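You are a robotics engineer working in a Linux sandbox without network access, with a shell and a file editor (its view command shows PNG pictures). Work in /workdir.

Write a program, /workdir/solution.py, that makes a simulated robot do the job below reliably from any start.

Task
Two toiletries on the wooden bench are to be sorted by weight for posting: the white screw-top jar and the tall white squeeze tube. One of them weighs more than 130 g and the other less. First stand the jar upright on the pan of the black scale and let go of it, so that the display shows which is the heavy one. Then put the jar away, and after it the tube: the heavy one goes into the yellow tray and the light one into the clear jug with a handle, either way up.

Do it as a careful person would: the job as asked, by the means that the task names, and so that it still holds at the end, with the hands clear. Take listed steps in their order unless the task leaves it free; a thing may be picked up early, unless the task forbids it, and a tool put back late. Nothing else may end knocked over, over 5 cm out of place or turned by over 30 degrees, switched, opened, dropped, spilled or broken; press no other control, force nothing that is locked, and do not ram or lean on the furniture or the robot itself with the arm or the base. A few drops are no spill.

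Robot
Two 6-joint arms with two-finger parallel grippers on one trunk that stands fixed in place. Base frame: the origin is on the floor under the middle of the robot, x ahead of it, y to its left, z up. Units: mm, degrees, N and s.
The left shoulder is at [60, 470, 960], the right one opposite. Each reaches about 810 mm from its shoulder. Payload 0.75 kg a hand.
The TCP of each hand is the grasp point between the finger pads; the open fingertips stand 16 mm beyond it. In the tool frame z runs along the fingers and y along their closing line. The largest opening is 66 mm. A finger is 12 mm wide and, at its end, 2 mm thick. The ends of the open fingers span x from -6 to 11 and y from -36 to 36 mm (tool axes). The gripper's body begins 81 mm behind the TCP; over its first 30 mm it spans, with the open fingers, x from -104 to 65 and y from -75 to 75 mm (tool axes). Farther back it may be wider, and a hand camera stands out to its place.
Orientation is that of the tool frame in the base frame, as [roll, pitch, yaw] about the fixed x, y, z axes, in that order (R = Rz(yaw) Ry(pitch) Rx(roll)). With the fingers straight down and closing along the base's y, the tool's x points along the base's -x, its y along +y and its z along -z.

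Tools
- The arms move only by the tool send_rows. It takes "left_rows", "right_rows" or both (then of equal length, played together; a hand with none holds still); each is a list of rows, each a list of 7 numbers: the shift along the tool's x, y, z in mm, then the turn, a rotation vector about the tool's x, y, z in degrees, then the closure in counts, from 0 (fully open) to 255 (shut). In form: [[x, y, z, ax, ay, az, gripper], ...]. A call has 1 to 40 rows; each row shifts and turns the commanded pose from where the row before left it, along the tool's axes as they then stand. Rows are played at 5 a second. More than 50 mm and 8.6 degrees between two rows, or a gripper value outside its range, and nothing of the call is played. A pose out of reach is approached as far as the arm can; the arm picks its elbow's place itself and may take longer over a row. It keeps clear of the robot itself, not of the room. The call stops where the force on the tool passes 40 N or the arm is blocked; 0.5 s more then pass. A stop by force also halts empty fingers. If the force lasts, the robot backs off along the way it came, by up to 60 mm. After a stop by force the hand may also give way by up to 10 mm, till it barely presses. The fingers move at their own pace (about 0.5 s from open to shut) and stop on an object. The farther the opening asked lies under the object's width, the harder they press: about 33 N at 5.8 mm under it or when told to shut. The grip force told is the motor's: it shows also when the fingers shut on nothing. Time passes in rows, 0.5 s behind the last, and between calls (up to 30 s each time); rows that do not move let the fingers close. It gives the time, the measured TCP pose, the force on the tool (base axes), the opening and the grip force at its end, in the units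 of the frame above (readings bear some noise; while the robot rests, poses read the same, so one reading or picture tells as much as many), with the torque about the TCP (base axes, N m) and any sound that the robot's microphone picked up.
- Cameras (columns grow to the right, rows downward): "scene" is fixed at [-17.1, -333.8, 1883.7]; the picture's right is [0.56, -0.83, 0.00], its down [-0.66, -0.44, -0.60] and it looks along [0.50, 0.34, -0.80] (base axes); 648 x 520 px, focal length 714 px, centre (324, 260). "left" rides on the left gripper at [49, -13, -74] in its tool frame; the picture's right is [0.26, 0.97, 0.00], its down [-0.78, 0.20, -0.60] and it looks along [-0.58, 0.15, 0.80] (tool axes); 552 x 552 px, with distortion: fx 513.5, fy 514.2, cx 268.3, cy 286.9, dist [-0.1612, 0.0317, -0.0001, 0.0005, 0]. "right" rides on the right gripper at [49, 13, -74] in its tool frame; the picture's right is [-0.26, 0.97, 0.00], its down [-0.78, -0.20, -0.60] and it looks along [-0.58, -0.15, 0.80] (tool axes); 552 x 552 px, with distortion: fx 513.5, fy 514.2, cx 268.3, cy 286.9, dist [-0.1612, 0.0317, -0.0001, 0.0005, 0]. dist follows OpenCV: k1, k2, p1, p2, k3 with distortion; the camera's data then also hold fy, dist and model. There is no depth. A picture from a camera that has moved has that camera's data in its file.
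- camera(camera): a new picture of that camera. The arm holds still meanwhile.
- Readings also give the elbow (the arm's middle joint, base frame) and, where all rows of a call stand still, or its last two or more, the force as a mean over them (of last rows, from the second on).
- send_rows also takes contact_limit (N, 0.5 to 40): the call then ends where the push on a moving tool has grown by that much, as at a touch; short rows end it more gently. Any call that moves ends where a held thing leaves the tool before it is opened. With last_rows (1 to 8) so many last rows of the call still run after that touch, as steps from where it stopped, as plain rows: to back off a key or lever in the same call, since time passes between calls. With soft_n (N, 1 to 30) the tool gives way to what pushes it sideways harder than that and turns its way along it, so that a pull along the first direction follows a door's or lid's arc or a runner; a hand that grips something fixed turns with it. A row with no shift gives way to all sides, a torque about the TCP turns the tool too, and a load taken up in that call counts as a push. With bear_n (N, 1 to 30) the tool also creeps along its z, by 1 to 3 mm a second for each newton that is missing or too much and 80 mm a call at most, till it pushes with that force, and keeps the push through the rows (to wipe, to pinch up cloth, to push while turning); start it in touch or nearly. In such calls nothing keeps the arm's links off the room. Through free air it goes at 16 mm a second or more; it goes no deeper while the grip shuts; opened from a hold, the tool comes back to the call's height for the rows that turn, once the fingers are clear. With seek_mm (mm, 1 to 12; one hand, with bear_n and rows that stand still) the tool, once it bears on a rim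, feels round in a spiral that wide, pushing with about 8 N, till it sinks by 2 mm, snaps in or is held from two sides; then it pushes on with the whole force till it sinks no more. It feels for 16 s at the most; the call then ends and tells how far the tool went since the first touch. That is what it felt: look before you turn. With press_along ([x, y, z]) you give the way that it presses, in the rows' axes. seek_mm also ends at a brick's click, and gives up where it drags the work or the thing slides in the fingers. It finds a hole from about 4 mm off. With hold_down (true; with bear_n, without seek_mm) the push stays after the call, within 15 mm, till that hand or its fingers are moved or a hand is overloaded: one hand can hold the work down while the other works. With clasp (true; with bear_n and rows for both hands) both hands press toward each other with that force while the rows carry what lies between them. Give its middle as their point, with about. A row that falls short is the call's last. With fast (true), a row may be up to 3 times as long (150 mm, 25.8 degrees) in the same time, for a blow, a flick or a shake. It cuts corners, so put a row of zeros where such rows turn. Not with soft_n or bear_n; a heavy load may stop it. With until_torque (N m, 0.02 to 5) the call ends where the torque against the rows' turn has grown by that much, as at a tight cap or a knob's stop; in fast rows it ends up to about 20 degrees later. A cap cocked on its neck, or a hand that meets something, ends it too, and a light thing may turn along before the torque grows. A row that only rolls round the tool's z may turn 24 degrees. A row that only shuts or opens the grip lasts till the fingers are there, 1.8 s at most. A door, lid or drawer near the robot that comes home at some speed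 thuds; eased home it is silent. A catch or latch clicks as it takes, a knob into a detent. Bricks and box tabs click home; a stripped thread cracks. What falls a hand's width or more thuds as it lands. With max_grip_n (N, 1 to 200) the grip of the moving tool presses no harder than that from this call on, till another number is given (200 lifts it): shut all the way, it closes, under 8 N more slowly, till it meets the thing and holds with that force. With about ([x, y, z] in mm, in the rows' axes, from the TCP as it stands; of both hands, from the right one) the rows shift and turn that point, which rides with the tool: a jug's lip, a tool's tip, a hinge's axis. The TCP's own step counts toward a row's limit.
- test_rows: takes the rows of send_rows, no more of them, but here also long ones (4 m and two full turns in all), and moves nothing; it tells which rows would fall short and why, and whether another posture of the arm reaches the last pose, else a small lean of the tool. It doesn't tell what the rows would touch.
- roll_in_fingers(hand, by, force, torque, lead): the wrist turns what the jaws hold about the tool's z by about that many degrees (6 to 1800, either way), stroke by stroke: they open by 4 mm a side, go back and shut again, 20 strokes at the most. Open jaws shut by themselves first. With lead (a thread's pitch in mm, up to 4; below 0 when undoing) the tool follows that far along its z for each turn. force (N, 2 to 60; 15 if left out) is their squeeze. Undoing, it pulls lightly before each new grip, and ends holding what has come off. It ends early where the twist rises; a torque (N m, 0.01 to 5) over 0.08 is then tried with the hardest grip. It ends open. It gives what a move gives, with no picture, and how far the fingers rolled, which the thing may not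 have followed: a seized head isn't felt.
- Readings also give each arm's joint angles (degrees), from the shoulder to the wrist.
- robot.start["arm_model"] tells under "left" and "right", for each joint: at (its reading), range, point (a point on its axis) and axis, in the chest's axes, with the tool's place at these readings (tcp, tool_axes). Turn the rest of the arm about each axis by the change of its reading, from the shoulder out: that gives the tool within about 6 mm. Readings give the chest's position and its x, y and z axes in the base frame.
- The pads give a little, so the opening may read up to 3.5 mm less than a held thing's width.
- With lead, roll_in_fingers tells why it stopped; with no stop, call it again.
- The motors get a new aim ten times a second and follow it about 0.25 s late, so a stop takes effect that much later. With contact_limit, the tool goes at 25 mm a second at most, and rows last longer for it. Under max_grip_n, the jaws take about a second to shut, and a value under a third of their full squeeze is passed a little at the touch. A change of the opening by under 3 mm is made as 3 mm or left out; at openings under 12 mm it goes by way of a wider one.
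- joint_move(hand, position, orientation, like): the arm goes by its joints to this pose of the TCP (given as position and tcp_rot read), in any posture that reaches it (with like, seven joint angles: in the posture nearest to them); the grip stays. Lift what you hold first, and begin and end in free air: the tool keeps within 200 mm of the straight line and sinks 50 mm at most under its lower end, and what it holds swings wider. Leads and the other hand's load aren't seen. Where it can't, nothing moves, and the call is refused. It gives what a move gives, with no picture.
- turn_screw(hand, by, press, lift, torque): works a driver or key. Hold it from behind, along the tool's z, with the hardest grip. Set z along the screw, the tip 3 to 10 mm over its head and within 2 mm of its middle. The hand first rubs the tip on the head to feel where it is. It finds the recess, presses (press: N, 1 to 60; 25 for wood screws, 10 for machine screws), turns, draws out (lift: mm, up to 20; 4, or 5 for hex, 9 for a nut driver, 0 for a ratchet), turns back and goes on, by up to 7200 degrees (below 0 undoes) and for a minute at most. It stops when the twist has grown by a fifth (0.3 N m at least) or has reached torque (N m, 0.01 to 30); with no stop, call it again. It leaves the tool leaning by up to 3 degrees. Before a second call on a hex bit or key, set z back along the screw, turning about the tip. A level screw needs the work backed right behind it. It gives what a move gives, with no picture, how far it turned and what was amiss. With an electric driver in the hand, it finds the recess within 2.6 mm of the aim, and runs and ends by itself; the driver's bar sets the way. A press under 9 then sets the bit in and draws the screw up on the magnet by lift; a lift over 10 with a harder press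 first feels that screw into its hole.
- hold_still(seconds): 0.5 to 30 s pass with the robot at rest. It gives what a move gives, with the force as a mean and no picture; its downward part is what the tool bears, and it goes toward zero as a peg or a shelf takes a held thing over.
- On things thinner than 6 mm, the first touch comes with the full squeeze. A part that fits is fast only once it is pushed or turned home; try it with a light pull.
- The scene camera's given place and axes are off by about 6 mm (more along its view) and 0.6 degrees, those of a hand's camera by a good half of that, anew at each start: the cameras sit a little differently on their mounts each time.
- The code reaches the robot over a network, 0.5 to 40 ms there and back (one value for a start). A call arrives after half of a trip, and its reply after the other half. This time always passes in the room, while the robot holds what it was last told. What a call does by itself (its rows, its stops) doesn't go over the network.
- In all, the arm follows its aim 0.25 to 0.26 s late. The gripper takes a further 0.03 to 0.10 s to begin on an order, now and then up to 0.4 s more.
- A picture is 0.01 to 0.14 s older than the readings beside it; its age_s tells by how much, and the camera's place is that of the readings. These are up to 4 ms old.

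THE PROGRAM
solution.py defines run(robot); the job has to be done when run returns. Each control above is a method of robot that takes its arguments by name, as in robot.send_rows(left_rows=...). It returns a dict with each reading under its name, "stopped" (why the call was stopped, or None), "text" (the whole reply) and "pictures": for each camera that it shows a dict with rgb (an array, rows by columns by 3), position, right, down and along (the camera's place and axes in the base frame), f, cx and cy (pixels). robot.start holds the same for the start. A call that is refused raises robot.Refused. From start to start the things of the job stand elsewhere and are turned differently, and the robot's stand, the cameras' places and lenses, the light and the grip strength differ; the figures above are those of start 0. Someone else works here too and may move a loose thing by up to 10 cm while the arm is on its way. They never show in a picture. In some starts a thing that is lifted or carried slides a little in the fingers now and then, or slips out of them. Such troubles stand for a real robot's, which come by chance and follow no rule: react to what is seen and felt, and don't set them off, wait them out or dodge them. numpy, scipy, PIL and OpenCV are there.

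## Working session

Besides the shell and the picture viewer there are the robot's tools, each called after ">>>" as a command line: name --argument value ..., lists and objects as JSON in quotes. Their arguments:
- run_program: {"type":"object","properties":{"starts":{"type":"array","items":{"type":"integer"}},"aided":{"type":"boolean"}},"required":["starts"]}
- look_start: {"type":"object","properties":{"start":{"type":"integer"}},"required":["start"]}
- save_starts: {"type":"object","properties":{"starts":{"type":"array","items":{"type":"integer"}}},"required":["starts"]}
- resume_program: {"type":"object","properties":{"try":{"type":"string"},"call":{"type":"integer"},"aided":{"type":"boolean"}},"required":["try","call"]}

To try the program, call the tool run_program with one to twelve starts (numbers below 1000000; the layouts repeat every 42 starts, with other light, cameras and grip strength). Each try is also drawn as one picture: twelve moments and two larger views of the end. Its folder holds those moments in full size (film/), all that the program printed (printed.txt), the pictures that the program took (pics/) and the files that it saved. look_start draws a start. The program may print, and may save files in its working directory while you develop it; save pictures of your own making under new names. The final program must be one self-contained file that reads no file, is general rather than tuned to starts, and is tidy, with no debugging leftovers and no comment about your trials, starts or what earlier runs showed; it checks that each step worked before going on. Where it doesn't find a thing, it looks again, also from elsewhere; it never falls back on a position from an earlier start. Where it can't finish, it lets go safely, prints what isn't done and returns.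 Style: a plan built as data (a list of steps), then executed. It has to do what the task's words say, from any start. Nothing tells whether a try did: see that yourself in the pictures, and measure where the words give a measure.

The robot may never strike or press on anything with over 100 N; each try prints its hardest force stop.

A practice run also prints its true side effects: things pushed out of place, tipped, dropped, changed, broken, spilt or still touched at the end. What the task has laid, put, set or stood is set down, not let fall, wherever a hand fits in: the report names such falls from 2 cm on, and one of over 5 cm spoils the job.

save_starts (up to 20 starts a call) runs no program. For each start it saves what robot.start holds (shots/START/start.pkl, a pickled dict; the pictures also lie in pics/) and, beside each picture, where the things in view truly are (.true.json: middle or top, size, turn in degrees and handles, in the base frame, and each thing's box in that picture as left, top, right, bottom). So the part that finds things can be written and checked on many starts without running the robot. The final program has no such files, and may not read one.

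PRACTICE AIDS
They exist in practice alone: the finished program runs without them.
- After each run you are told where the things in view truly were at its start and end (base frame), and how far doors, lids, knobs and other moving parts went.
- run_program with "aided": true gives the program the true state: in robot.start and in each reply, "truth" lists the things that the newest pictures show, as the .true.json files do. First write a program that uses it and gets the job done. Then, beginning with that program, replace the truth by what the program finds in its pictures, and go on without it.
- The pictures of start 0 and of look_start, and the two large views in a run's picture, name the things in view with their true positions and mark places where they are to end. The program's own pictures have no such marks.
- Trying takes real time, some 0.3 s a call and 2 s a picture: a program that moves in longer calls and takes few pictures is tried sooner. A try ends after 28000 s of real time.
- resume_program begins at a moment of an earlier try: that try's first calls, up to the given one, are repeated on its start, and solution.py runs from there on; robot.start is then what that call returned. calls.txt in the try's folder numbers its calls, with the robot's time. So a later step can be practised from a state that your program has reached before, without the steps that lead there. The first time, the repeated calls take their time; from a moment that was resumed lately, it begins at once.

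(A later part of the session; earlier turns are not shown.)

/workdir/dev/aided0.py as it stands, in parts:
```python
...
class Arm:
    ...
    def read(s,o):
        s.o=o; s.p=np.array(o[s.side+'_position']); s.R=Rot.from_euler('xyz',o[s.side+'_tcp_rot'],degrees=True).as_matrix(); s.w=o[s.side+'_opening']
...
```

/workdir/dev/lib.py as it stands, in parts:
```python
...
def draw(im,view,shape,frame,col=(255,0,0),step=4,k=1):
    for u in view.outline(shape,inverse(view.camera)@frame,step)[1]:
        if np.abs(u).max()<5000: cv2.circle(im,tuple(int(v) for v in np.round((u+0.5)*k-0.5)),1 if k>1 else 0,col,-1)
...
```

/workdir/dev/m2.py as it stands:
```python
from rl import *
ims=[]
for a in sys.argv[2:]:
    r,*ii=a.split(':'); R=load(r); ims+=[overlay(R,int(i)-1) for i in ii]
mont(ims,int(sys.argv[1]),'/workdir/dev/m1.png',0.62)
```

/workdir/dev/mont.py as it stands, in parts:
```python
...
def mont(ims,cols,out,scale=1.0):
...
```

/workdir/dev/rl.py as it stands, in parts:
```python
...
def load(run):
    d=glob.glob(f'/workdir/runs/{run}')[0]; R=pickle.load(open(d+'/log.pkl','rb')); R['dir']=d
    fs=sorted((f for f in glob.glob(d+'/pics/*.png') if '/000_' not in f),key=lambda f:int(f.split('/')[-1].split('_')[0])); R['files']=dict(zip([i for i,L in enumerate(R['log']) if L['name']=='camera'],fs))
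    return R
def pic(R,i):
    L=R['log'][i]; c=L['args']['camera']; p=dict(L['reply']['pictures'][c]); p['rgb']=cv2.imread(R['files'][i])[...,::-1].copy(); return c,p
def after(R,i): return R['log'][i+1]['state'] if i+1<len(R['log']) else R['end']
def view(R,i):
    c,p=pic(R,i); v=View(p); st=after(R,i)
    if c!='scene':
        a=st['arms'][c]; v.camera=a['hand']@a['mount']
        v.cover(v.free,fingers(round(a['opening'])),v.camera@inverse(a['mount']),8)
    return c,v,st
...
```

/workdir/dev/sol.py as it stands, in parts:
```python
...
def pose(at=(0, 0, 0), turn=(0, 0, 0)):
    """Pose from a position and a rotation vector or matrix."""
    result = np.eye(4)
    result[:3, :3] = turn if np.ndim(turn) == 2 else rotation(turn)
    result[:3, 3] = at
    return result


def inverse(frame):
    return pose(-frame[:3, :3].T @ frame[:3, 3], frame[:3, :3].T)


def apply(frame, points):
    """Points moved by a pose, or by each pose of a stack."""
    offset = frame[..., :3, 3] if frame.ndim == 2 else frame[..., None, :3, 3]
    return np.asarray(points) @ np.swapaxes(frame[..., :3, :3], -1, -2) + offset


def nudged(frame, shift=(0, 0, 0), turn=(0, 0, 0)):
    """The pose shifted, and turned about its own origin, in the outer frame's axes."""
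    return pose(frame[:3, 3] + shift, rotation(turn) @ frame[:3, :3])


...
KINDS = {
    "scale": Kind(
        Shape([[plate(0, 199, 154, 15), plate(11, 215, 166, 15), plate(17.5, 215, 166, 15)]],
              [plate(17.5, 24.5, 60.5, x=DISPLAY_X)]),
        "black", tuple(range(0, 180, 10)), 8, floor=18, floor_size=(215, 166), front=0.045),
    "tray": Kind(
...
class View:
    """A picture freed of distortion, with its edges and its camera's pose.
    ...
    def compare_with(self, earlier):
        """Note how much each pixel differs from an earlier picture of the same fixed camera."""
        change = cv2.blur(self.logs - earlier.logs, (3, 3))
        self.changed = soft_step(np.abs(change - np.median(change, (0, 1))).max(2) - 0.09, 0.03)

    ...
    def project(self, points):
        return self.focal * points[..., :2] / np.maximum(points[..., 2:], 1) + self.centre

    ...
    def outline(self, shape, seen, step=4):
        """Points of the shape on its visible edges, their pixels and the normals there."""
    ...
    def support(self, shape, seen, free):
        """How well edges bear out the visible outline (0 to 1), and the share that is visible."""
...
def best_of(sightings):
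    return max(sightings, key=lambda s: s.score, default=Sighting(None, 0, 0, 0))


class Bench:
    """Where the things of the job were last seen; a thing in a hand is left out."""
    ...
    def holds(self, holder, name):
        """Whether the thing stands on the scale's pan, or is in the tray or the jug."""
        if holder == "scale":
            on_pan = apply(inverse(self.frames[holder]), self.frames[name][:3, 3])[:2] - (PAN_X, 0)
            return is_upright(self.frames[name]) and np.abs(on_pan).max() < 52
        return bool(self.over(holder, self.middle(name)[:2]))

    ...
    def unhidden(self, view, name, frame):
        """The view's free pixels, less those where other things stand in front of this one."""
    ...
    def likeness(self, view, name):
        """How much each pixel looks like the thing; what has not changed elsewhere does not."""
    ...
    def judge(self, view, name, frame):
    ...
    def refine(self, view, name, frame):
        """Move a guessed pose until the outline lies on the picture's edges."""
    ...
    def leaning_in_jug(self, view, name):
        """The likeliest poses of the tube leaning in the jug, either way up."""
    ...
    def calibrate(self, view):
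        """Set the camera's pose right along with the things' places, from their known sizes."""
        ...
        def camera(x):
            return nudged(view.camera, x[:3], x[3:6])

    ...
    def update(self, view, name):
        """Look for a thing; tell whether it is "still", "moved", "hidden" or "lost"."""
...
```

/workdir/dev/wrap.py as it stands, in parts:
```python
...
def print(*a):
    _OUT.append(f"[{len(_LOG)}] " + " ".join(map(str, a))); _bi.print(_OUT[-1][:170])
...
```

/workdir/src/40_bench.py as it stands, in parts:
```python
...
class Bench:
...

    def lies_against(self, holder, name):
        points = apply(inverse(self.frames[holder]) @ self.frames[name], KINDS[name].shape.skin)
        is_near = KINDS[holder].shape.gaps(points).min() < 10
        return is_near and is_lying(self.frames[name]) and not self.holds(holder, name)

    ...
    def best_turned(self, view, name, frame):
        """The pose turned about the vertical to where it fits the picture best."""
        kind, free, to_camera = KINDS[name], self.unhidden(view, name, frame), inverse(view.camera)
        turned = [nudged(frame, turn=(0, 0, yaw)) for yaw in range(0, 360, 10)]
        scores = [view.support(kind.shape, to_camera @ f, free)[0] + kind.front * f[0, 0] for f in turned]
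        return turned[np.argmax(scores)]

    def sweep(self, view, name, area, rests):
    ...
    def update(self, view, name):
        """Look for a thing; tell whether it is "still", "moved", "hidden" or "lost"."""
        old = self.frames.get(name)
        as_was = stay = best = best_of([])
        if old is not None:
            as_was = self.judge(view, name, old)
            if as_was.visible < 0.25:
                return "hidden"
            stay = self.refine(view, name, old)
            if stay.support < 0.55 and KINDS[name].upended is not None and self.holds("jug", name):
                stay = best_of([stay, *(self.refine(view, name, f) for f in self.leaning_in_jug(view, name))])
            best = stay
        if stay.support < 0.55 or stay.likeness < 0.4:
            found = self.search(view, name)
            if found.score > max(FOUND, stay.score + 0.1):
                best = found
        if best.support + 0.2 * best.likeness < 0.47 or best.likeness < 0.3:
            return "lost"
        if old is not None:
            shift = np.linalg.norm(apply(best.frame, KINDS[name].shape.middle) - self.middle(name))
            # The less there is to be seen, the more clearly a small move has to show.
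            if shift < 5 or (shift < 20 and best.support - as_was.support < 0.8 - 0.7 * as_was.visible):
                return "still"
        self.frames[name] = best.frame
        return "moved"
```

```bash
cd /workdir/dev; python m2.py 3 036_start120:194:196:199:202:205:249; cat lib.py | head -40; cat build.sh
```

```text
import glob,pickle,json,sys,time,numpy as np,cv2
sys.path.insert(0,'/workdir/dev')
from mont import mont
from v0 import true_poses
np.set_printoptions(precision=2,suppress=True,linewidth=200)
src=''.join(open(f).read() for f in sorted(glob.glob('/workdir/src/*.py')))
open('/workdir/dev/sol.py','w').write(src)
from sol import *
def draw(im,view,shape,frame,col=(255,0,0),step=4,k=1):
    for u in view.outline(shape,inverse(view.camera)@frame,step)[1]:
        if np.abs(u).max()<5000: cv2.circle(im,tuple(int(v) for v in np.round((u+0.5)*k-0.5)),1 if k>1 else 0,col,-1)
def start(i):
    s=pickle.load(open(f'/workdir/shots/{i}/start.pkl','rb')); T=true_poses(json.load(open(f'/workdir/shots/{i}/pics/000_scene.true.json'))['things'])
    nom=dict(jar=(410,-50,0),tube=(400,90,90),scale=(580,20,0),jug=(520,220,-90),tray=(520,-180,0))
    n=next(iter(T)); off=np.round((T[n][:2,3]-nom[n][:2])/10)*10
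    return s,{k:pose([v[0]+off[0],v[1]+off[1],900],(0,0,v[2])) for k,v in nom.items()},set(T)
#!/bin/bash
cd /workdir
if [ "$1" = final ]; then cat src/*.py > solution.py
else cat src/*.py dev/wrap.py > solution.py
 if [ -n "$1" ]; then python3 - "$1" <<'P'
import sys
s=open('/workdir/solution.py').read(); open('/workdir/solution.py','w').write(s.replace('#EXTRA',open(sys.argv[1]).read()))
P
 fi
fi
python3 -c "import ast;ast.parse(open('/workdir/solution.py').read())" && wc -l solution.py
```

View /workdir/dev/m1.png

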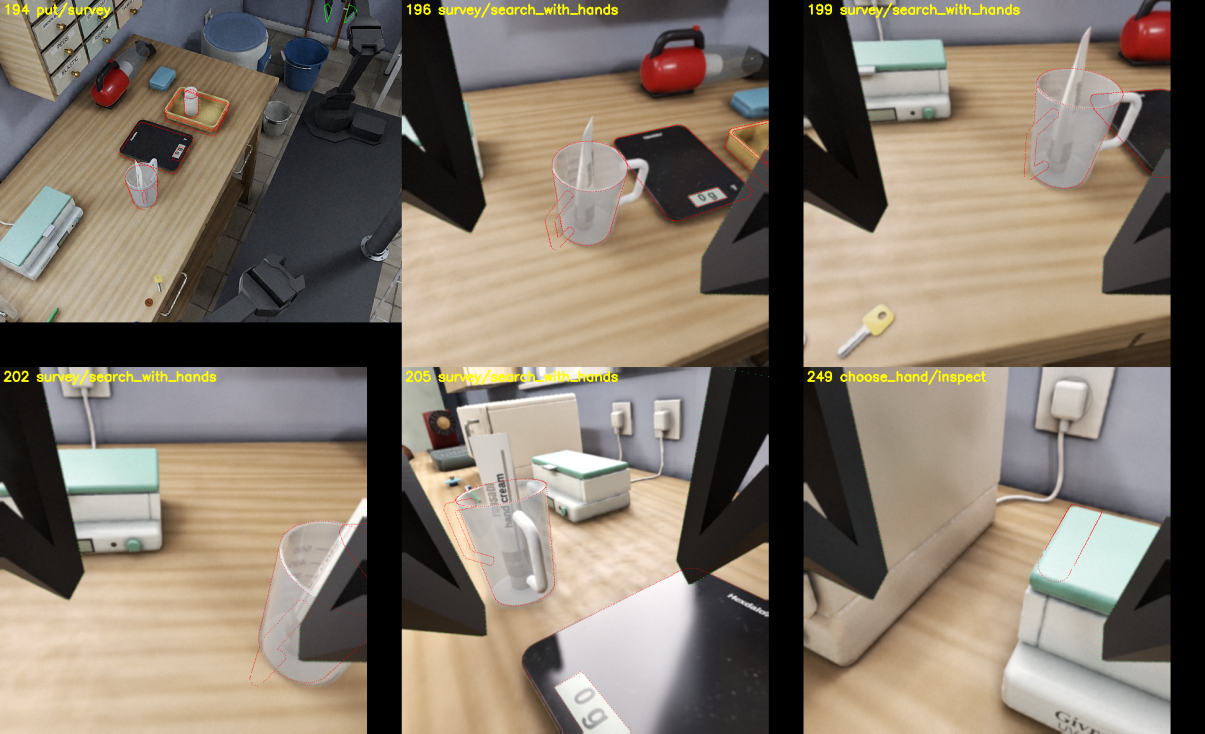

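```bash
cd /workdir/dev; cat > k1.py <<'E'
from rl import *
R=load('036_start120')
last=None
for i,L in enumerate(R['log']):
    st=after(R,i)
    if st and 'jug' in st['frames']:
        f=st['frames']['jug']; v=np.r_[f[:2,3],np.degrees(np.arctan2(f[1,0],f[0,0]))]
        if last is None or np.abs(v-last).max()>2: print(i+1,v.round(1),L['where'][-4:])
        last=v
cams=[i for i,L in enumerate(R['log']) if L['name']=='camera' and L['args']['camera']=='scene']
c,p0=pic(R,cams[0]); first=View(p0)
st=R['log'][193]['state']; print({k:v[:3,3].round() for k,v in st['frames'].items()}); print(st['frames']['tube'].round(2))
E
python k1.py; cat mont.py; grep -n "first_scene\|\.camera" rp.py | head; sed -n 1,60p rp.py
```

```text
3 [507.9 158.  127.5] ['survey', 'look_at_scene', 'picture']
{'scale': array([571., -43., 900.]), 'tray': array([ 508., -247.,  900.]), 'jug': array([508., 158., 900.]), 'jar': array([ 531., -245.,  904.]), 'tube': array([511., 156., 905.])}
[[  0.76   0.65   0.   511.19]
 [ -0.65   0.76   0.   156.41]
 [  0.     0.     1.   905.  ]
 [  0.     0.     0.     1.  ]]
import sys,pickle,numpy as np,cv2
def mont(ims,cols,out,scale=1.0):
    h=max(i.shape[0] for i in ims); w=max(i.shape[1] for i in ims)
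    rows=(len(ims)+cols-1)//cols
    M=np.zeros((rows*h,cols*w,3),np.uint8)
    for k,i in enumerate(ims):
        if i.ndim==2: i=np.dstack([i]*3)
        M[k//cols*h:k//cols*h+i.shape[0],k%cols*w:k%cols*w+i.shape[1]]=i
    if scale!=1: M=cv2.resize(M,None,fx=scale,fy=scale,interpolation=cv2.INTER_AREA if scale<1 else cv2.INTER_CUBIC)
    cv2.imwrite(out,M[...,::-1])
if __name__=='__main__':
    ims=[]
    for i in sys.argv[2:]:
        s=pickle.load(open(f'shots/{i}/start.pkl','rb'))
        im=s['pictures']['scene']['rgb'].copy()
        cv2.putText(im,i,(5,25),0,0.9,(255,0,0),2)
        ims.append(im)
    mont(ims,3,sys.argv[1])
24:            if J.first_scene is None: J.bench.calibrate(J.scene); J.first_scene,J.bench.first_frames=J.scene,dict(J.bench.frames)
"""replay a log's perception with the current source"""
from c1 import *
class Fake:
    def __init__(s,R): s.start=R['start']; s.R=R; s.i=0
    def camera(s,camera):
        o=dict(s.R['log'][s.i]['reply']); o['pictures']={camera:pic(s.R,s.i)[1]}; return o
    def send_rows(s,**k): return s.R['log'][s.i]['reply']
IMS=[]
def replay(run,verbose=False,show=()):
    R=load(run); T=truths(R); F=Fake(R); J=Job(F); arms={a.side:a for a in J.arms}; out=[]; naim=0
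    for i,L in enumerate(R['log']):
        F.i=i; w=L['where']; st=after(R,i)
        if L['name']=='send_rows':
            a=arms[[k for k in L['args'] if k.endswith('_rows')][0][:-5]]; c=st['arms'][a.side]['cargo']
            if c and not a.cargo: J.grip(a,c); J.grasp=Grasp(a,HOLDS[c][0],None,None,0)
            a.take_readings(L['reply'])
            if a.cargo and not c:
                J.bench.frames[a.cargo]=st['frames'][a.cargo]; a.cargo=None
            if 'travel' in w: naim=0
            continue
        c=L['args']['camera']
        if c=='scene':
            J.look_at_scene()
            if J.first_scene is None: J.bench.calibrate(J.scene); J.first_scene,J.bench.first_frames=J.scene,dict(J.bench.frames)
            out+=[f'{i+1}:{t}' for t in getattr(J.bench,'trace',[])]; J.bench.trace=[]
            continue
        a=arms[c]; tgt=None
        if 'pick' in w and not a.cargo:
            name=next((x['state']['arms'][c]['cargo'] for x in R['log'][i:] if x['state']['arms'][c]['cargo']),'tube')
            naim+='aim' in w; tgt=name if naim<=1 else None
        if 'read_scale' in w: tgt='scale'
        a.reading=camera_pose(L['reply']['pictures'][c])@inverse(a.given_mount); h0=a.hand; d0=a.doubt(); vw=J.look_from_hand(a,tgt); d=difference(h0,a.hand)
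        if i+1 in show:
            im=vw.rgb.astype(np.uint8).copy()
            for n,f in J.bench.frames.items(): draw(im,vw,KINDS[n].shape,f,step=2)
            if a.cargo: draw(im,vw,KINDS[a.cargo].shape,a.hand@a.in_hand,(0,255,0),step=0.3)
            im=im[::-1,::-1].copy(); cv2.putText(im,str(i+1),(5,22),0,0.7,(255,255,0),2); IMS.append(im)
            print(i+1,d.round(1),a.offsets.round(1),{n:round(J.bench.judge(vw,n,f).support,2) for n,f in J.bench.frames.items()})
        s=f"{i+1}{c[0]} in {np.linalg.norm(d[:3]):.0f}/{np.linalg.norm(d[3:]):.1f}"
        if verbose: s+=f" ({d0[:3].max():.0f}/{d0[3:].max():.1f})"
        if a.cargo:
            n=a.cargo; f=a.hand@a.in_hand; e=apply(f,(0,0,51 if n=='jar' else 90)); fr=J.bench.frames
            near=min((k for k in ('scale','tray','jug') if k in fr and k in T[i]),key=lambda k:np.linalg.norm(fr[k][:2,3]-e[:2]))
            dd=(T[i][n][2]-(T[i][near][0][:3,3]-fr[near][:3,3])-e).round().astype(int)
            s+=f" E{dd} t{T[i][n][1]}/{np.degrees(np.arccos(min(1,f[2,2]))):.0f}"
            pass
        if verbose or (np.linalg.norm(d[:3])>6 and d0[0]<10) or (a.cargo and np.abs(dd).max()>4): out.append(s)
    print(run,('\n  ' if verbose else ' | ').join(out))
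if __name__=='__main__':
    if sys.argv[1]=='s': replay(sys.argv[2],False,list(map(int,sys.argv[3:]))); mont(IMS,3,'/workdir/dev/m1.png',0.8)
    else:
        for r in sys.argv[2:]: replay(r,sys.argv[1]=='v')
```

```bash
cd /workdir/dev; ls ../runs | wc -l; ls ../runs/036_start120/pics | head -5; cat ../runs/036_start120/pics/000_scene.json | head -c 600; echo; ls ../runs/031_start124/ ../runs/031_start124/pics 2>/dev/null | head -20; ls ../runs | awk -F_ '{print $1}' | uniq -c | tail -22 | tr '\n' ' '
```

```text
172
000_left.json
000_left.png
000_right.json
000_right.png
000_scene.json
{"position": [20.6, 784.1, 2132.5], "right": [-0.9096, -0.4154, 0.0], "down": [-0.332, 0.7269, -0.6012], "along": [0.2498, -0.5469, -0.7991], "f": 714.3, "cx": 324.0, "cy": 260.0, "age_s": 0.016}
      3 015       3 016      12 017       4 018      12 019       6 020       6 021      12 022       1 023       8 024       1 025      12 026       2 027       3 028       2 029      12 030      12 031       1 032       4 033       4 034       3 035       3 036 
```

```bash
cd /workdir/dev; cat > k2.py <<'E'
from lib import *
def scene_pic(f):
    j=json.load(open(f[:-3]+'json')); j['rgb']=cv2.imread(f)[...,::-1].copy(); return j
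def firsts():
    out={}
    for d in sorted(glob.glob('/workdir/runs/*_start*')):
        n=int(d.split('start')[-1]); fs=sorted(f for f in glob.glob(d+'/pics/*_scene.png') if '/000_' not in f)
        if fs and int(d.split('/')[-1][:3])>=10: out[n]=fs[0]
    for i in range(60):
        if i not in out and glob.glob(f'/workdir/shots/{i}/pics/000_scene.png'): out[i]=f'/workdir/shots/{i}/pics/000_scene.png'
    return out
if __name__=='__main__':
    res={}
    for n,f in sorted(firsts().items()):
        v=View(scene_pic(f)); B=Bench()
        for name in KINDS: B.update(v,name)
        if len(B.frames)>1: B.calibrate(v)
        res[n]=(f,v.camera,dict(B.frames))
        j=B.frames.get('jug')
        if j is None: print(n,'no jug'); continue
        yaw=np.degrees(np.arctan2(j[1,0],j[0,0]))
        if abs(yaw+90)>12: print(n,round(yaw),f[-32:],flush=True)
    print(len(res)); pickle.dump(res,open('firsts.pkl','wb'))
E
time python k2.py
```

```text
107 64 /022_start107/pics/004_scene.png
120 127 /036_start120/pics/004_scene.png
137 73 /031_start137/pics/004_scene.png
108
real	7m32.649s
user	7m26.412s
sys	0m0.279s
```

```bash
cd /workdir/dev; cat > k3.py <<'E'
from k2 import *
res=pickle.load(open('firsts.pkl','rb')); ims=[]
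for n in (107,120,137):
    f,cam,fr=res[n]; v=View(scene_pic(f)); v.camera=cam; B=Bench(); B.frames=fr
    j=fr['jug']; c=v.project(apply(inverse(cam),j[:3,3]+(0,0,60)))
    im=cv2.resize(v.rgb.astype(np.uint8),None,fx=5,fy=5,interpolation=cv2.INTER_CUBIC); raw=im.copy()
    draw(im,v,KINDS['jug'].shape,j,k=5); draw(im,v,KINDS['jug'].shape,pose(j[:3,3],(0,0,-90)),(0,255,0),k=5)
    ims+=[cv2.getRectSubPix(raw,(500,500),tuple(c*5)),cv2.getRectSubPix(im,(500,500),tuple(c*5))]
    free=B.unhidden(v,'jug',j)
    print(n,[ (y,round(v.support(KINDS['jug'].shape,inverse(cam)@pose(j[:3,3],(0,0,y)),free)[0],2)) for y in range(-180,180,15)])
mont(ims[0::2]+ims[1::2],3,'m1.png',0.7)
E
python k3.py
```

```text
107 [(-180, 0.55), (-165, 0.54), (-150, 0.6), (-135, 0.63), (-120, 0.64), (-105, 0.65), (-90, 0.75), (-75, 0.6), (-60, 0.53), (-45, 0.51), (-30, 0.53), (-15, 0.53), (0, 0.55), (15, 0.56), (30, 0.65), (45, 0.69), (60, 0.69), (75, 0.68), (90, 0.68), (105, 0.62), (120, 0.58), (135, 0.54), (150, 0.55), (165, 0.52)]
120 [(-180, 0.49), (-165, 0.49), (-150, 0.5), (-135, 0.48), (-120, 0.45), (-105, 0.47), (-90, 0.68), (-75, 0.54), (-60, 0.59), (-45, 0.61), (-30, 0.59), (-15, 0.55), (0, 0.49), (15, 0.46), (30, 0.48), (45, 0.49), (60, 0.5), (75, 0.5), (90, 0.5), (105, 0.56), (120, 0.62), (135, 0.62), (150, 0.57), (165, 0.52)]
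137 [(-180, 0.48), (-165, 0.45), (-150, 0.48), (-135, 0.49), (-120, 0.57), (-105, 0.61), (-90, 0.71), (-75, 0.59), (-60, 0.51), (-45, 0.44), (-30, 0.46), (-15, 0.49), (0, 0.47), (15, 0.49), (30, 0.55), (45, 0.7), (60, 0.71), (75, 0.73), (90, 0.72), (105, 0.68), (120, 0.54), (135, 0.46), (150, 0.47), (165, 0.5)]
```

View /workdir/dev/m1.png

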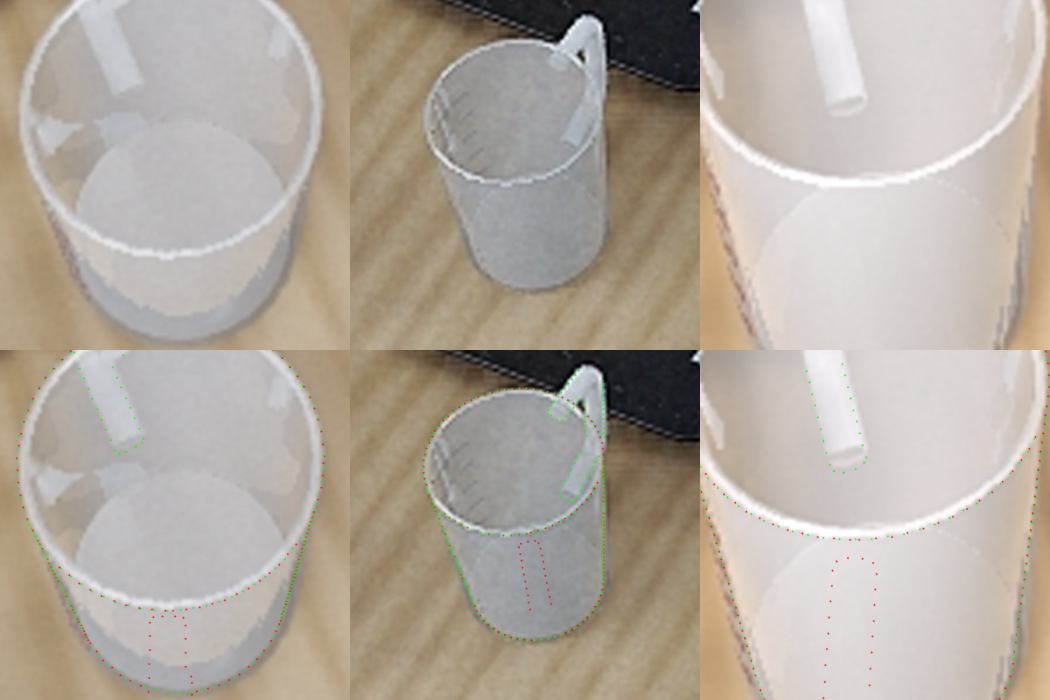

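```bash
cd /workdir/dev; cat > k4.py <<'E'
from k2 import *
res=pickle.load(open('firsts.pkl','rb')); D={}
for n,(f,cam,fr) in res.items():
    if 'jug' not in fr: continue
    v=View(scene_pic(f)); B=Bench(); B.frames=dict(fr)
    # uncalibrated camera, as the first search has it
    j=pose(fr['jug'][:3,3],(0,0,0)); 
    p=apply(inverse(cam),j[:3,3]+(0,0,60)); ray=v.camera[:3,:3]@p; at=v.camera[:3,3]+ray*(960-v.camera[2,3])/ray[2]-(0,0,60)
    j=B.refine(v,'jug',pose(at,(0,0,90))).frame; j=pose(j[:3,3])
    free=B.unhidden(v,'jug',j); rows=[]
    for y in np.arange(0,360,2.5):
        s=inverse(v.camera)@nudged(j,turn=(0,0,y)); sup,vis=v.support(KINDS['jug'].shape,s,free)
        rows.append((y,sup,vis*len(v.outline(KINDS['jug'].shape,s)[0])))
    D[n]=np.array(rows)
pickle.dump(D,open('k4.pkl','wb'))
E
time python k4.py; cat > k5.py <<'E'
import pickle,numpy as np
D=pickle.load(open('k4.pkl','rb'))
for step in (4,2):
  for base,al in ((0,0),(0,0.3),(0,0.5),(0.25,0.5),(0.25,1),(0.2,1),(0.3,1),(0,1)):
    ms=[]
    for n,r in D.items():
        for o in range(step):
            q=r[o::step]; s=(q[:,1]-base)*(q[:,2]/r[:,2].mean())**al; good=np.abs(q[:,0]-270)<=15; far=np.abs(q[:,0]-270)>30
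            ms.append((s[good].max()-s[far].max(),n))
    ms.sort(); print(step*2.5,base,al,np.mean([m<0 for m,n in ms]).round(3),[(round(m,2),n) for m,n in ms[:5]])
E
python k5.py
```

```text
10.0 0 0 0.185 [(np.float64(-0.16), 39), (np.float64(-0.14), 51), (np.float64(-0.13), 45), (np.float64(-0.13), 137), (np.float64(-0.12), 137)]
10.0 0 0.3 0.116 [(np.float64(-0.11), 39), (np.float64(-0.1), 137), (np.float64(-0.09), 51), (np.float64(-0.09), 137), (np.float64(-0.09), 45)]
10.0 0 0.5 0.083 [(np.float64(-0.08), 137), (np.float64(-0.07), 39), (np.float64(-0.07), 3), (np.float64(-0.07), 137), (np.float64(-0.07), 51)]
10.0 0.25 0.5 0.113 [(np.float64(-0.11), 39), (np.float64(-0.1), 137), (np.float64(-0.09), 51), (np.float64(-0.09), 137), (np.float64(-0.09), 45)]
10.0 0.25 1 0.058 [(np.float64(-0.06), 3), (np.float64(-0.06), 137), (np.float64(-0.06), 51), (np.float64(-0.06), 137), (np.float64(-0.06), 39)]
10.0 0.2 1 0.051 [(np.float64(-0.06), 3), (np.float64(-0.05), 137), (np.float64(-0.05), 51), (np.float64(-0.05), 137), (np.float64(-0.05), 142)]
10.0 0.3 1 0.076 [(np.float64(-0.07), 137), (np.float64(-0.07), 39), (np.float64(-0.07), 3), (np.float64(-0.07), 51), (np.float64(-0.06), 137)]
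10.0 0 1 0.032 [(np.float64(-0.04), 3), (np.float64(-0.02), 147), (np.float64(-0.02), 137), (np.float64(-0.02), 51), (np.float64(-0.01), 142)]
5.0 0 0 0.079 [(np.float64(-0.1), 137), (np.float64(-0.08), 39), (np.float64(-0.06), 3), (np.float64(-0.05), 107), (np.float64(-0.04), 45)]
5.0 0 0.3 0.019 [(np.float64(-0.07), 137), (np.float64(-0.02), 39), (np.float64(-0.01), 107), (np.float64(-0.01), 3), (np.float64(0.0), 45)]
5.0 0 0.5 0.005 [(np.float64(-0.05), 137), (np.float64(0.01), 107), (np.float64(0.01), 30), (np.float64(0.01), 39), (np.float64(0.01), 3)]
5.0 0.25 0.5 0.019 [(np.float64(-0.07), 137), (np.float64(-0.02), 39), (np.float64(-0.01), 107), (np.float64(-0.01), 3), (np.float64(0.0), 118)]
5.0 0.25 1 0.005 [(np.float64(-0.04), 137), (np.float64(0.01), 30), (np.float64(0.03), 107), (np.float64(0.03), 3), (np.float64(0.03), 7)]
5.0 0.2 1 0.005 [(np.float64(-0.03), 137), (np.float64(0.02), 30), (np.float64(0.03), 7), (np.float64(0.04), 107), (np.float64(0.04), 3)]
5.0 0.3 1 0.005 [(np.float64(-0.04), 137), (np.float64(0.01), 30), (np.float64(0.02), 107), (np.float64(0.02), 3), (np.float64(0.02), 39)]
5.0 0 1 0.005 [(np.float64(-0.01), 137), (np.float64(0.02), 30), (np.float64(0.04), 7), (np.float64(0.04), 7), (np.float64(0.05), 55)]
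real	0m42.593s
user	0m41.085s
sys	0m0.844s
```

```bash
cd /workdir/dev; cat > k6.py <<'E'
from rl import *
from k2 import scene_pic
R=load('036_start120')
cams=[i for i,L in enumerate(R['log']) if L['name']=='camera' and L['args']['camera']=='scene']
f,cam,fr=pickle.load(open('firsts.pkl','rb'))[120]
first=View(pic(R,cams[0])[1]); first.camera=cam
B=Bench(); B.first_frames=fr; B.frames=dict(R['log'][193]['state']['frames'])
v=View(pic(R,193)[1]); v.camera=cam; v.compare_with(first)
old=B.frames['tube']
def p(t,s): print(t,round(s.support,2),round(s.visible,2),round(s.likeness,2),None if s.frame is None else apply(s.frame,(0,0,90)).round())
p('was',B.judge(v,'tube',old)); st=B.refine(v,'tube',old); p('stay',st)
L=[B.refine(v,'tube',f) for f in B.leaning_in_jug(v,'tube')]
for s in L: p('lean',s)
c=v.project(apply(inverse(cam),old[:3,3]+(0,0,90)))
raw=cv2.resize(v.rgb.astype(np.uint8),None,fx=5,fy=5,interpolation=cv2.INTER_CUBIC); im=raw.copy()
draw(im,v,KINDS['tube'].shape,st.frame,k=5); draw(im,v,KINDS['tube'].shape,best_of(L).frame,(0,255,0),k=5)
lk=cv2.resize((B.likeness(v,'tube')*255).astype(np.uint8),None,fx=5,fy=5)
mont([cv2.getRectSubPix(x,(500,500),tuple(c*5)) for x in (raw,im,lk)],3,'m1.png',0.8)
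E
python k6.py
```

```text
was 0.23 1.0 0.57 [511. 156. 995.]
stay 0.33 1.0 0.6 [511. 161. 995.]
lean 0.29 1.0 0.04 [494. 138. 991.]
lean 0.36 1.0 0.07 [502. 138. 991.]
lean 0.28 1.0 0.03 [493. 137. 991.]
lean 0.25 1.0 0.03 [494. 137. 991.]
lean 0.3 1.0 0.07 [529. 175. 995.]
lean 0.34 1.0 0.33 [504. 179. 994.]
```

View /workdir/dev/m1.png

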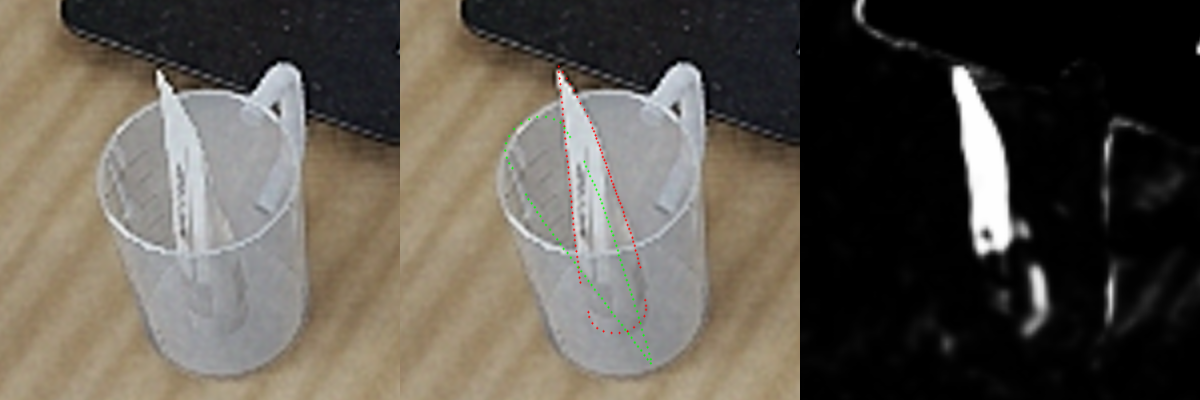

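```bash
cd /workdir/dev; cat > k7.py <<'E'
from rl import *
import os
for d in sorted(glob.glob('/workdir/runs/0[123]*_start*')):
    run=d.split('/')[-1]
    if not os.path.exists(d+'/log.pkl') or int(run[:3])<17: continue
    try: R=load(run)
    except Exception as e: continue
    cams=[i for i,L in enumerate(R['log']) if L['name']=='camera' and L['args']['camera']=='scene' and i in R['files']]
    if len(cams)<3: continue
    B=Bench(); hit=None
    for i in cams[1:]:
        B.frames=dict(R['log'][i]['state']['frames'])
        if 'jug' in B.frames:
            ns=[n for n in ('tube','jar') if n in B.frames and B.holds('jug',n)]
            if ns: hit=i,ns[0]; break
    if not hit: continue
    i,name=hit; frames=dict(B.frames)
    first=View(pic(R,cams[0])[1]); F=Bench(); F.frames=dict(after(R,cams[0])['frames']); F.first_frames=dict(F.frames)
    try: F.calibrate(first)
    except Exception: continue
    B.first_frames=F.first_frames; out=[]
    empties=[k for k in cams[1:] if k<i and 'survey' in R['log'][k]['where']]
    for k in [i]+empties[-1:]:
        v=View(pic(R,k)[1]); v.camera=first.camera; v.compare_with(first); B.frames=frames
        s=B.refine(v,name,frames[name])
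        if name=='tube' and s.support<0.55: s=best_of([s,*(B.refine(v,name,f) for f in B.leaning_in_jug(v,name))])
        out.append(f'{s.support:.2f}/{s.likeness:.2f}')
    print(run[:3]+run[9:],name[0],*out,end=' | ',flush=True)
E
time python k7.py
```

```text
0170 t 0.57/0.63 0.33/0.00 | 01727 t 0.52/0.68 0.40/0.01 | 01728 t 0.60/0.90 0.37/0.00 | 01729 t 0.50/0.86 0.33/0.00 | 01730 t 0.42/0.51 0.39/0.00 | 01731 t 0.56/0.75 0.43/0.00 | 01732 t 0.56/0.52 0.22/0.00 | 01733 t 0.59/0.79 0.36/0.00 | 01734 t 0.63/0.62 0.44/0.00 | 01735 t 0.54/0.85 0.22/0.00 | 01736 t 0.51/0.73 0.50/0.00 | 01737 t 0.41/0.80 0.48/0.00 | 01828 j 0.58/0.86 0.11/0.00 | 01829 j 0.55/0.92 0.11/0.01 | 01830 j 0.44/0.26 0.07/0.00 | 01831 j 0.61/0.68 -0.00/0.00 | 01938 t 0.47/0.54 0.52/0.00 | 01939 t 0.75/0.70 0.48/0.00 | 01940 t 0.73/0.96 0.55/0.93 | 01941 t 0.56/0.81 0.18/0.01 | 01942 t 0.60/0.79 0.38/0.00 | 01943 t 0.50/0.85 0.53/0.01 | 01944 t 0.52/0.67 0.49/0.00 | 01945 t 0.62/0.79 0.47/0.00 | 01946 t 0.64/0.83 0.34/0.00 | 01947 t 0.56/0.72 0.50/0.00 | 01948 t 0.61/0.68 0.33/0.00 | 01949 t 0.51/0.52 0.42/0.00 | 02050 t 0.29/0.01 0.27/0.01 | 02051 t 0.60/0.70 0.43/0.00 | 02052 t 0.52/0.00 0.52/0.00 | 02053 t 0.34/0.00 0.33/0.00 | 02054 t 0.34/0.01 0.36/0.00 | 02055 t 0.54/0.75 0.29/0.00 | 02151 t 0.62/0.71 0.43/0.00 | 02153 t 0.64/0.76 0.35/0.00 | 02154 t 0.57/0.67 0.36/0.00 | 02155 t 0.58/0.76 0.29/0.00 | 022100 t 0.50/0.67 0.39/0.01 | 022101 t 0.56/0.59 0.36/0.00 | 022102 t 0.62/0.81 0.37/0.00 | 022103 t 0.47/0.66 0.39/0.00 | 022104 t 0.57/0.61 0.29/0.00 | 022105 t 0.60/0.66 0.40/0.00 | 022106 t 0.53/0.80 0.41/0.00 | 022107 t 0.71/0.79 0.47/0.00 | 022108 t 0.62/0.71 0.31/0.00 | 022110 t 0.52/0.76 0.42/0.00 | 022111 t 0.47/0.71 0.37/0.00 | 023109 t 0.62/0.88 0.36/0.00 | 026112 j 0.41/1.00 0.01/0.89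 | 026113 t 0.52/0.55 0.51/0.00 | 026114 t 0.47/0.66 0.54/0.00 | 026115 t 0.60/0.82 0.42/0.00 | 026116 t 0.50/0.54 0.40/0.00 | 026117 t 0.60/0.78 0.32/0.00 | 026118 t 0.50/0.61 0.38/0.00 | 026119 j 0.43/0.40 0.03/0.00 | 026120 t 0.32/0.62 0.29/0.01 | 026121 t 0.52/0.69 0.36/0.00 | 026122 t 0.53/0.73 0.42/0.00 | 026123 t 0.52/0.60 0.22/0.00 | 027112 t 0.52/0.71 0.42/0.00 | 027119 t 0.57/0.67 0.27/0.00 | 02817 t 0.52/0.59 0.50/0.00 | 02829 t 0.52/0.83 0.35/0.00 | 0283 t 0.61/0.77 0.42/0.00 | 02922 j 0.56/0.69 0.01/0.00 | 0295 j 0.24/0.15 0.23/0.00 | 032136 t 0.65/0.86 0.34/0.00 | 033125 t 0.48/0.88 0.41/0.00 | 033126 t 0.58/0.72 0.46/0.00 | 033129 t 0.46/0.71 0.33/0.00 | 033136 t 0.53/0.85 0.33/0.00 | 034121 j 0.62/0.80 0.08/0.88 | 034136 t 0.65/0.86 0.34/0.00 | 035126 t 0.61/0.77 0.47/0.00 | 035129 t 0.50/0.60 0.29/0.00 | 035136 t 0.71/0.85 0.34/0.00 | 036114 t 0.45/0.23 0.54/0.00 | 036120 t 0.33/0.62 0.29/0.01 | 036121 t 0.54/0.58 0.36/0.00 | 
real	1m19.897s
user	1m16.292s
sys	0m1.639s
```

```bash
cd /workdir/dev; cat > k8.py <<'E'
from rl import *
ims=[];ims2=[]
for run in sys.argv[1:]:
    R=load(run)
    cams=[i for i,L in enumerate(R['log']) if L['name']=='camera' and L['args']['camera']=='scene' and i in R['files']]
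    B=Bench(); hit=None
    for i in cams[1:]:
        B.frames=dict(R['log'][i]['state']['frames'])
        ns=[n for n in ('tube','jar') if n in B.frames and B.holds('jug',n)]
        if ns: hit=i,ns[0]; break
    i,name=hit
    first=View(pic(R,cams[0])[1]); F=Bench(); F.frames=dict(after(R,cams[0])['frames']); F.first_frames=dict(F.frames); F.calibrate(first)
    B.first_frames=F.first_frames
    v=View(pic(R,i)[1]); v.camera=cam=first.camera; v.compare_with(first)
    old=B.frames[name]; a=B.judge(v,name,old); st=B.refine(v,name,old)
    print(run,i+1,name,'was %.2f/%.2f stay %.2f/%.2f'%(a.support,a.likeness,st.support,st.likeness),R['out'][-2:])
    c=v.project(apply(inverse(cam),old[:3,3]+(0,0,70)))
    im=cv2.resize(v.rgb.astype(np.uint8),None,fx=4,fy=4,interpolation=cv2.INTER_CUBIC)
    draw(im,v,KINDS[name].shape,old,k=4)
    lk=cv2.resize((B.likeness(v,name)*255).astype(np.uint8),None,fx=4,fy=4)
    ims.append(cv2.getRectSubPix(im,(500,500),tuple(c*4))); ims2.append(cv2.getRectSubPix(lk,(500,500),tuple(c*4)))
mont(ims+ims2,len(ims),'m1.png',0.55)
E
python k8.py 036_start114 018_start30 029_start5 020_start52 026_start119
```

```text
036_start114 234 tube was 0.29/0.41 stay 0.24/0.39 ['[162] The scale shows 161 g with the jar.', '[236] Done: the jar is in the tray, the tube is in the jug']
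018_start30 140 jar was 0.15/0.21 stay 0.44/0.26 ['[70] The jar weighs 161 g.', '[192] Done: the tube is in the tray, the jar is in the jug']
029_start5 120 jar was 0.17/0.21 stay 0.24/0.15 ['[83] The scale shows 100 g for the jar.', '[157] Done: the tube is in the tray, the jar is in the jug']
020_start52 107 tube was -0.14/0.00 stay -0.09/0.00 ["[117] Setback at 'put the tube away': no hand can get at the tube", '[117] Not done: put the tube away; see that both are where they belong']
026_start119 98 jar was 0.20/0.48 stay 0.43/0.40 ["[58] Setback at 'put the jar away': the left arm stopped in row 5 (left hand): the held thing left the tool; the commanded pose is now the measured one", '[137] Done: the tube is in the tray, the jar is in the jug']
```

View /workdir/dev/m1.png

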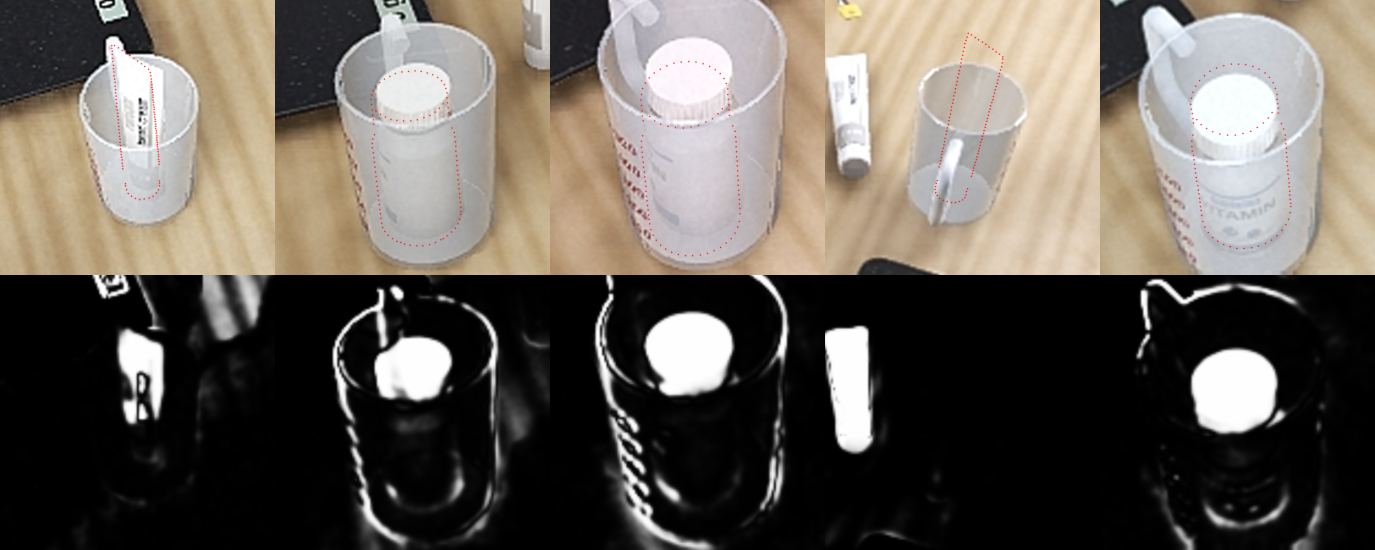

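```bash
cd /workdir; cp -r src dev/src_bak_5; python - <<'E'
p='src/40_bench.py'; s=open(p).read()
s=s.replace('''    def lies_against(self, holder, name):
''','''    def is_in_jug(self, name):
        return KINDS[name].lying is not None and "jug" in self.frames and self.holds("jug", name)

    def lies_against(self, holder, name):
''')
s=s.replace('''KINDS[name].upended is not None and self.holds("jug", name):''','''KINDS[name].upended is not None and self.is_in_jug(name):''')
s=s.replace('''        if best.support + 0.2 * best.likeness < 0.47 or best.likeness < 0.3:
            return "lost"
''','''        if best.support + 0.2 * best.likeness < 0.47 or best.likeness < 0.3:
            # The jug's wall dims what is behind it; only what shows through its mouth stands out.
            return "still" if as_was.likeness > 0.1 and self.is_in_jug(name) else "lost"
''')
s=s.replace('''        """The pose turned about the vertical to where it fits the picture best."""
        kind, free, to_camera = KINDS[name], self.unhidden(view, name, frame), inverse(view.camera)
        turned = [nudged(frame, turn=(0, 0, yaw)) for yaw in range(0, 360, 10)]
        scores = [view.support(kind.shape, to_camera @ f, free)[0] + kind.front * f[0, 0] for f in turned]
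        return turned[np.argmax(scores)]
''','''        """The pose turned about the vertical to where the most outline lies on the picture's edges."""
        kind, free = KINDS[name], self.unhidden(view, name, frame)
        turned = np.array([nudged(frame, turn=(0, 0, yaw)) for yaw in range(0, 360, 5)])
        supports, lengths = np.transpose([
            (view.support(kind.shape, seen, free)[0], len(view.outline(kind.shape, seen)[0]))
            for seen in inverse(view.camera) @ turned])
        return turned[np.argmax(supports * lengths / max(lengths.mean(), 1) + kind.front * turned[:, 0, 0])]
''')
open(p,'w').write(s)
E
cd dev; cat > k9.py <<'E'
from k2 import *
half=int(sys.argv[1]); old=pickle.load(open('firsts.pkl','rb')); res={}
nom=dict(tube=(90,180),scale=(0,360),jug=(-90,360),tray=(0,180))
def err(k,f):
    a,m=nom[k]; return (np.degrees(np.arctan2(f[1,0],f[0,0]))-a+m/2)%m-m/2
for n,(f,_,fo) in list(sorted(old.items()))[half::2]:
    v=View(scene_pic(f)); B=Bench()
    for name in KINDS: B.update(v,name)
    if len(B.frames)>1: B.calibrate(v)
    res[n]=(f,v.camera,dict(B.frames))
    if set(fo)!=set(B.frames): print(n,set(fo)^set(B.frames),set(B.frames))
    for k in nom:
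        if k in fo and k in B.frames:
            a,b=err(k,fo[k]),err(k,B.frames[k])
            if max(abs(a),abs(b))>10 or np.abs(fo[k][:3,3]-B.frames[k][:3,3]).max()>4: print(n,k,round(a),round(b),(fo[k][:3,3]-B.frames[k][:3,3]).round(),flush=True)
pickle.dump(res,open(f'firsts{half}.pkl','wb'))
E
export OMP_NUM_THREADS=1 OPENBLAS_NUM_THREADS=1; python -c "import lib"; (python k9.py 0 > k9_0.txt 2>&1 &  sleep 3; python k9.py 1 > k9_1.txt 2>&1; wait); cat k9_0.txt k9_1.txt
```

```text
120 jug -143 -1 [-0. -0.  0.]
107 jug 154 0 [-0.  0.  0.]
137 jug 163 146 [-0.  0.  0.]
```

```bash
cd /workdir; cat dev/x10.py; dev/build.sh /workdir/dev/x10.py
```

```text
# light jar test: readings with the jar on the pan are lowered by 60 g
_read_scale = Job.read_scale
def _low(self, limit):
    grams = _read_scale(self, limit)
    return grams - 60 if grams > 150 else grams
Job.read_scale = _low
1975 solution.py
```

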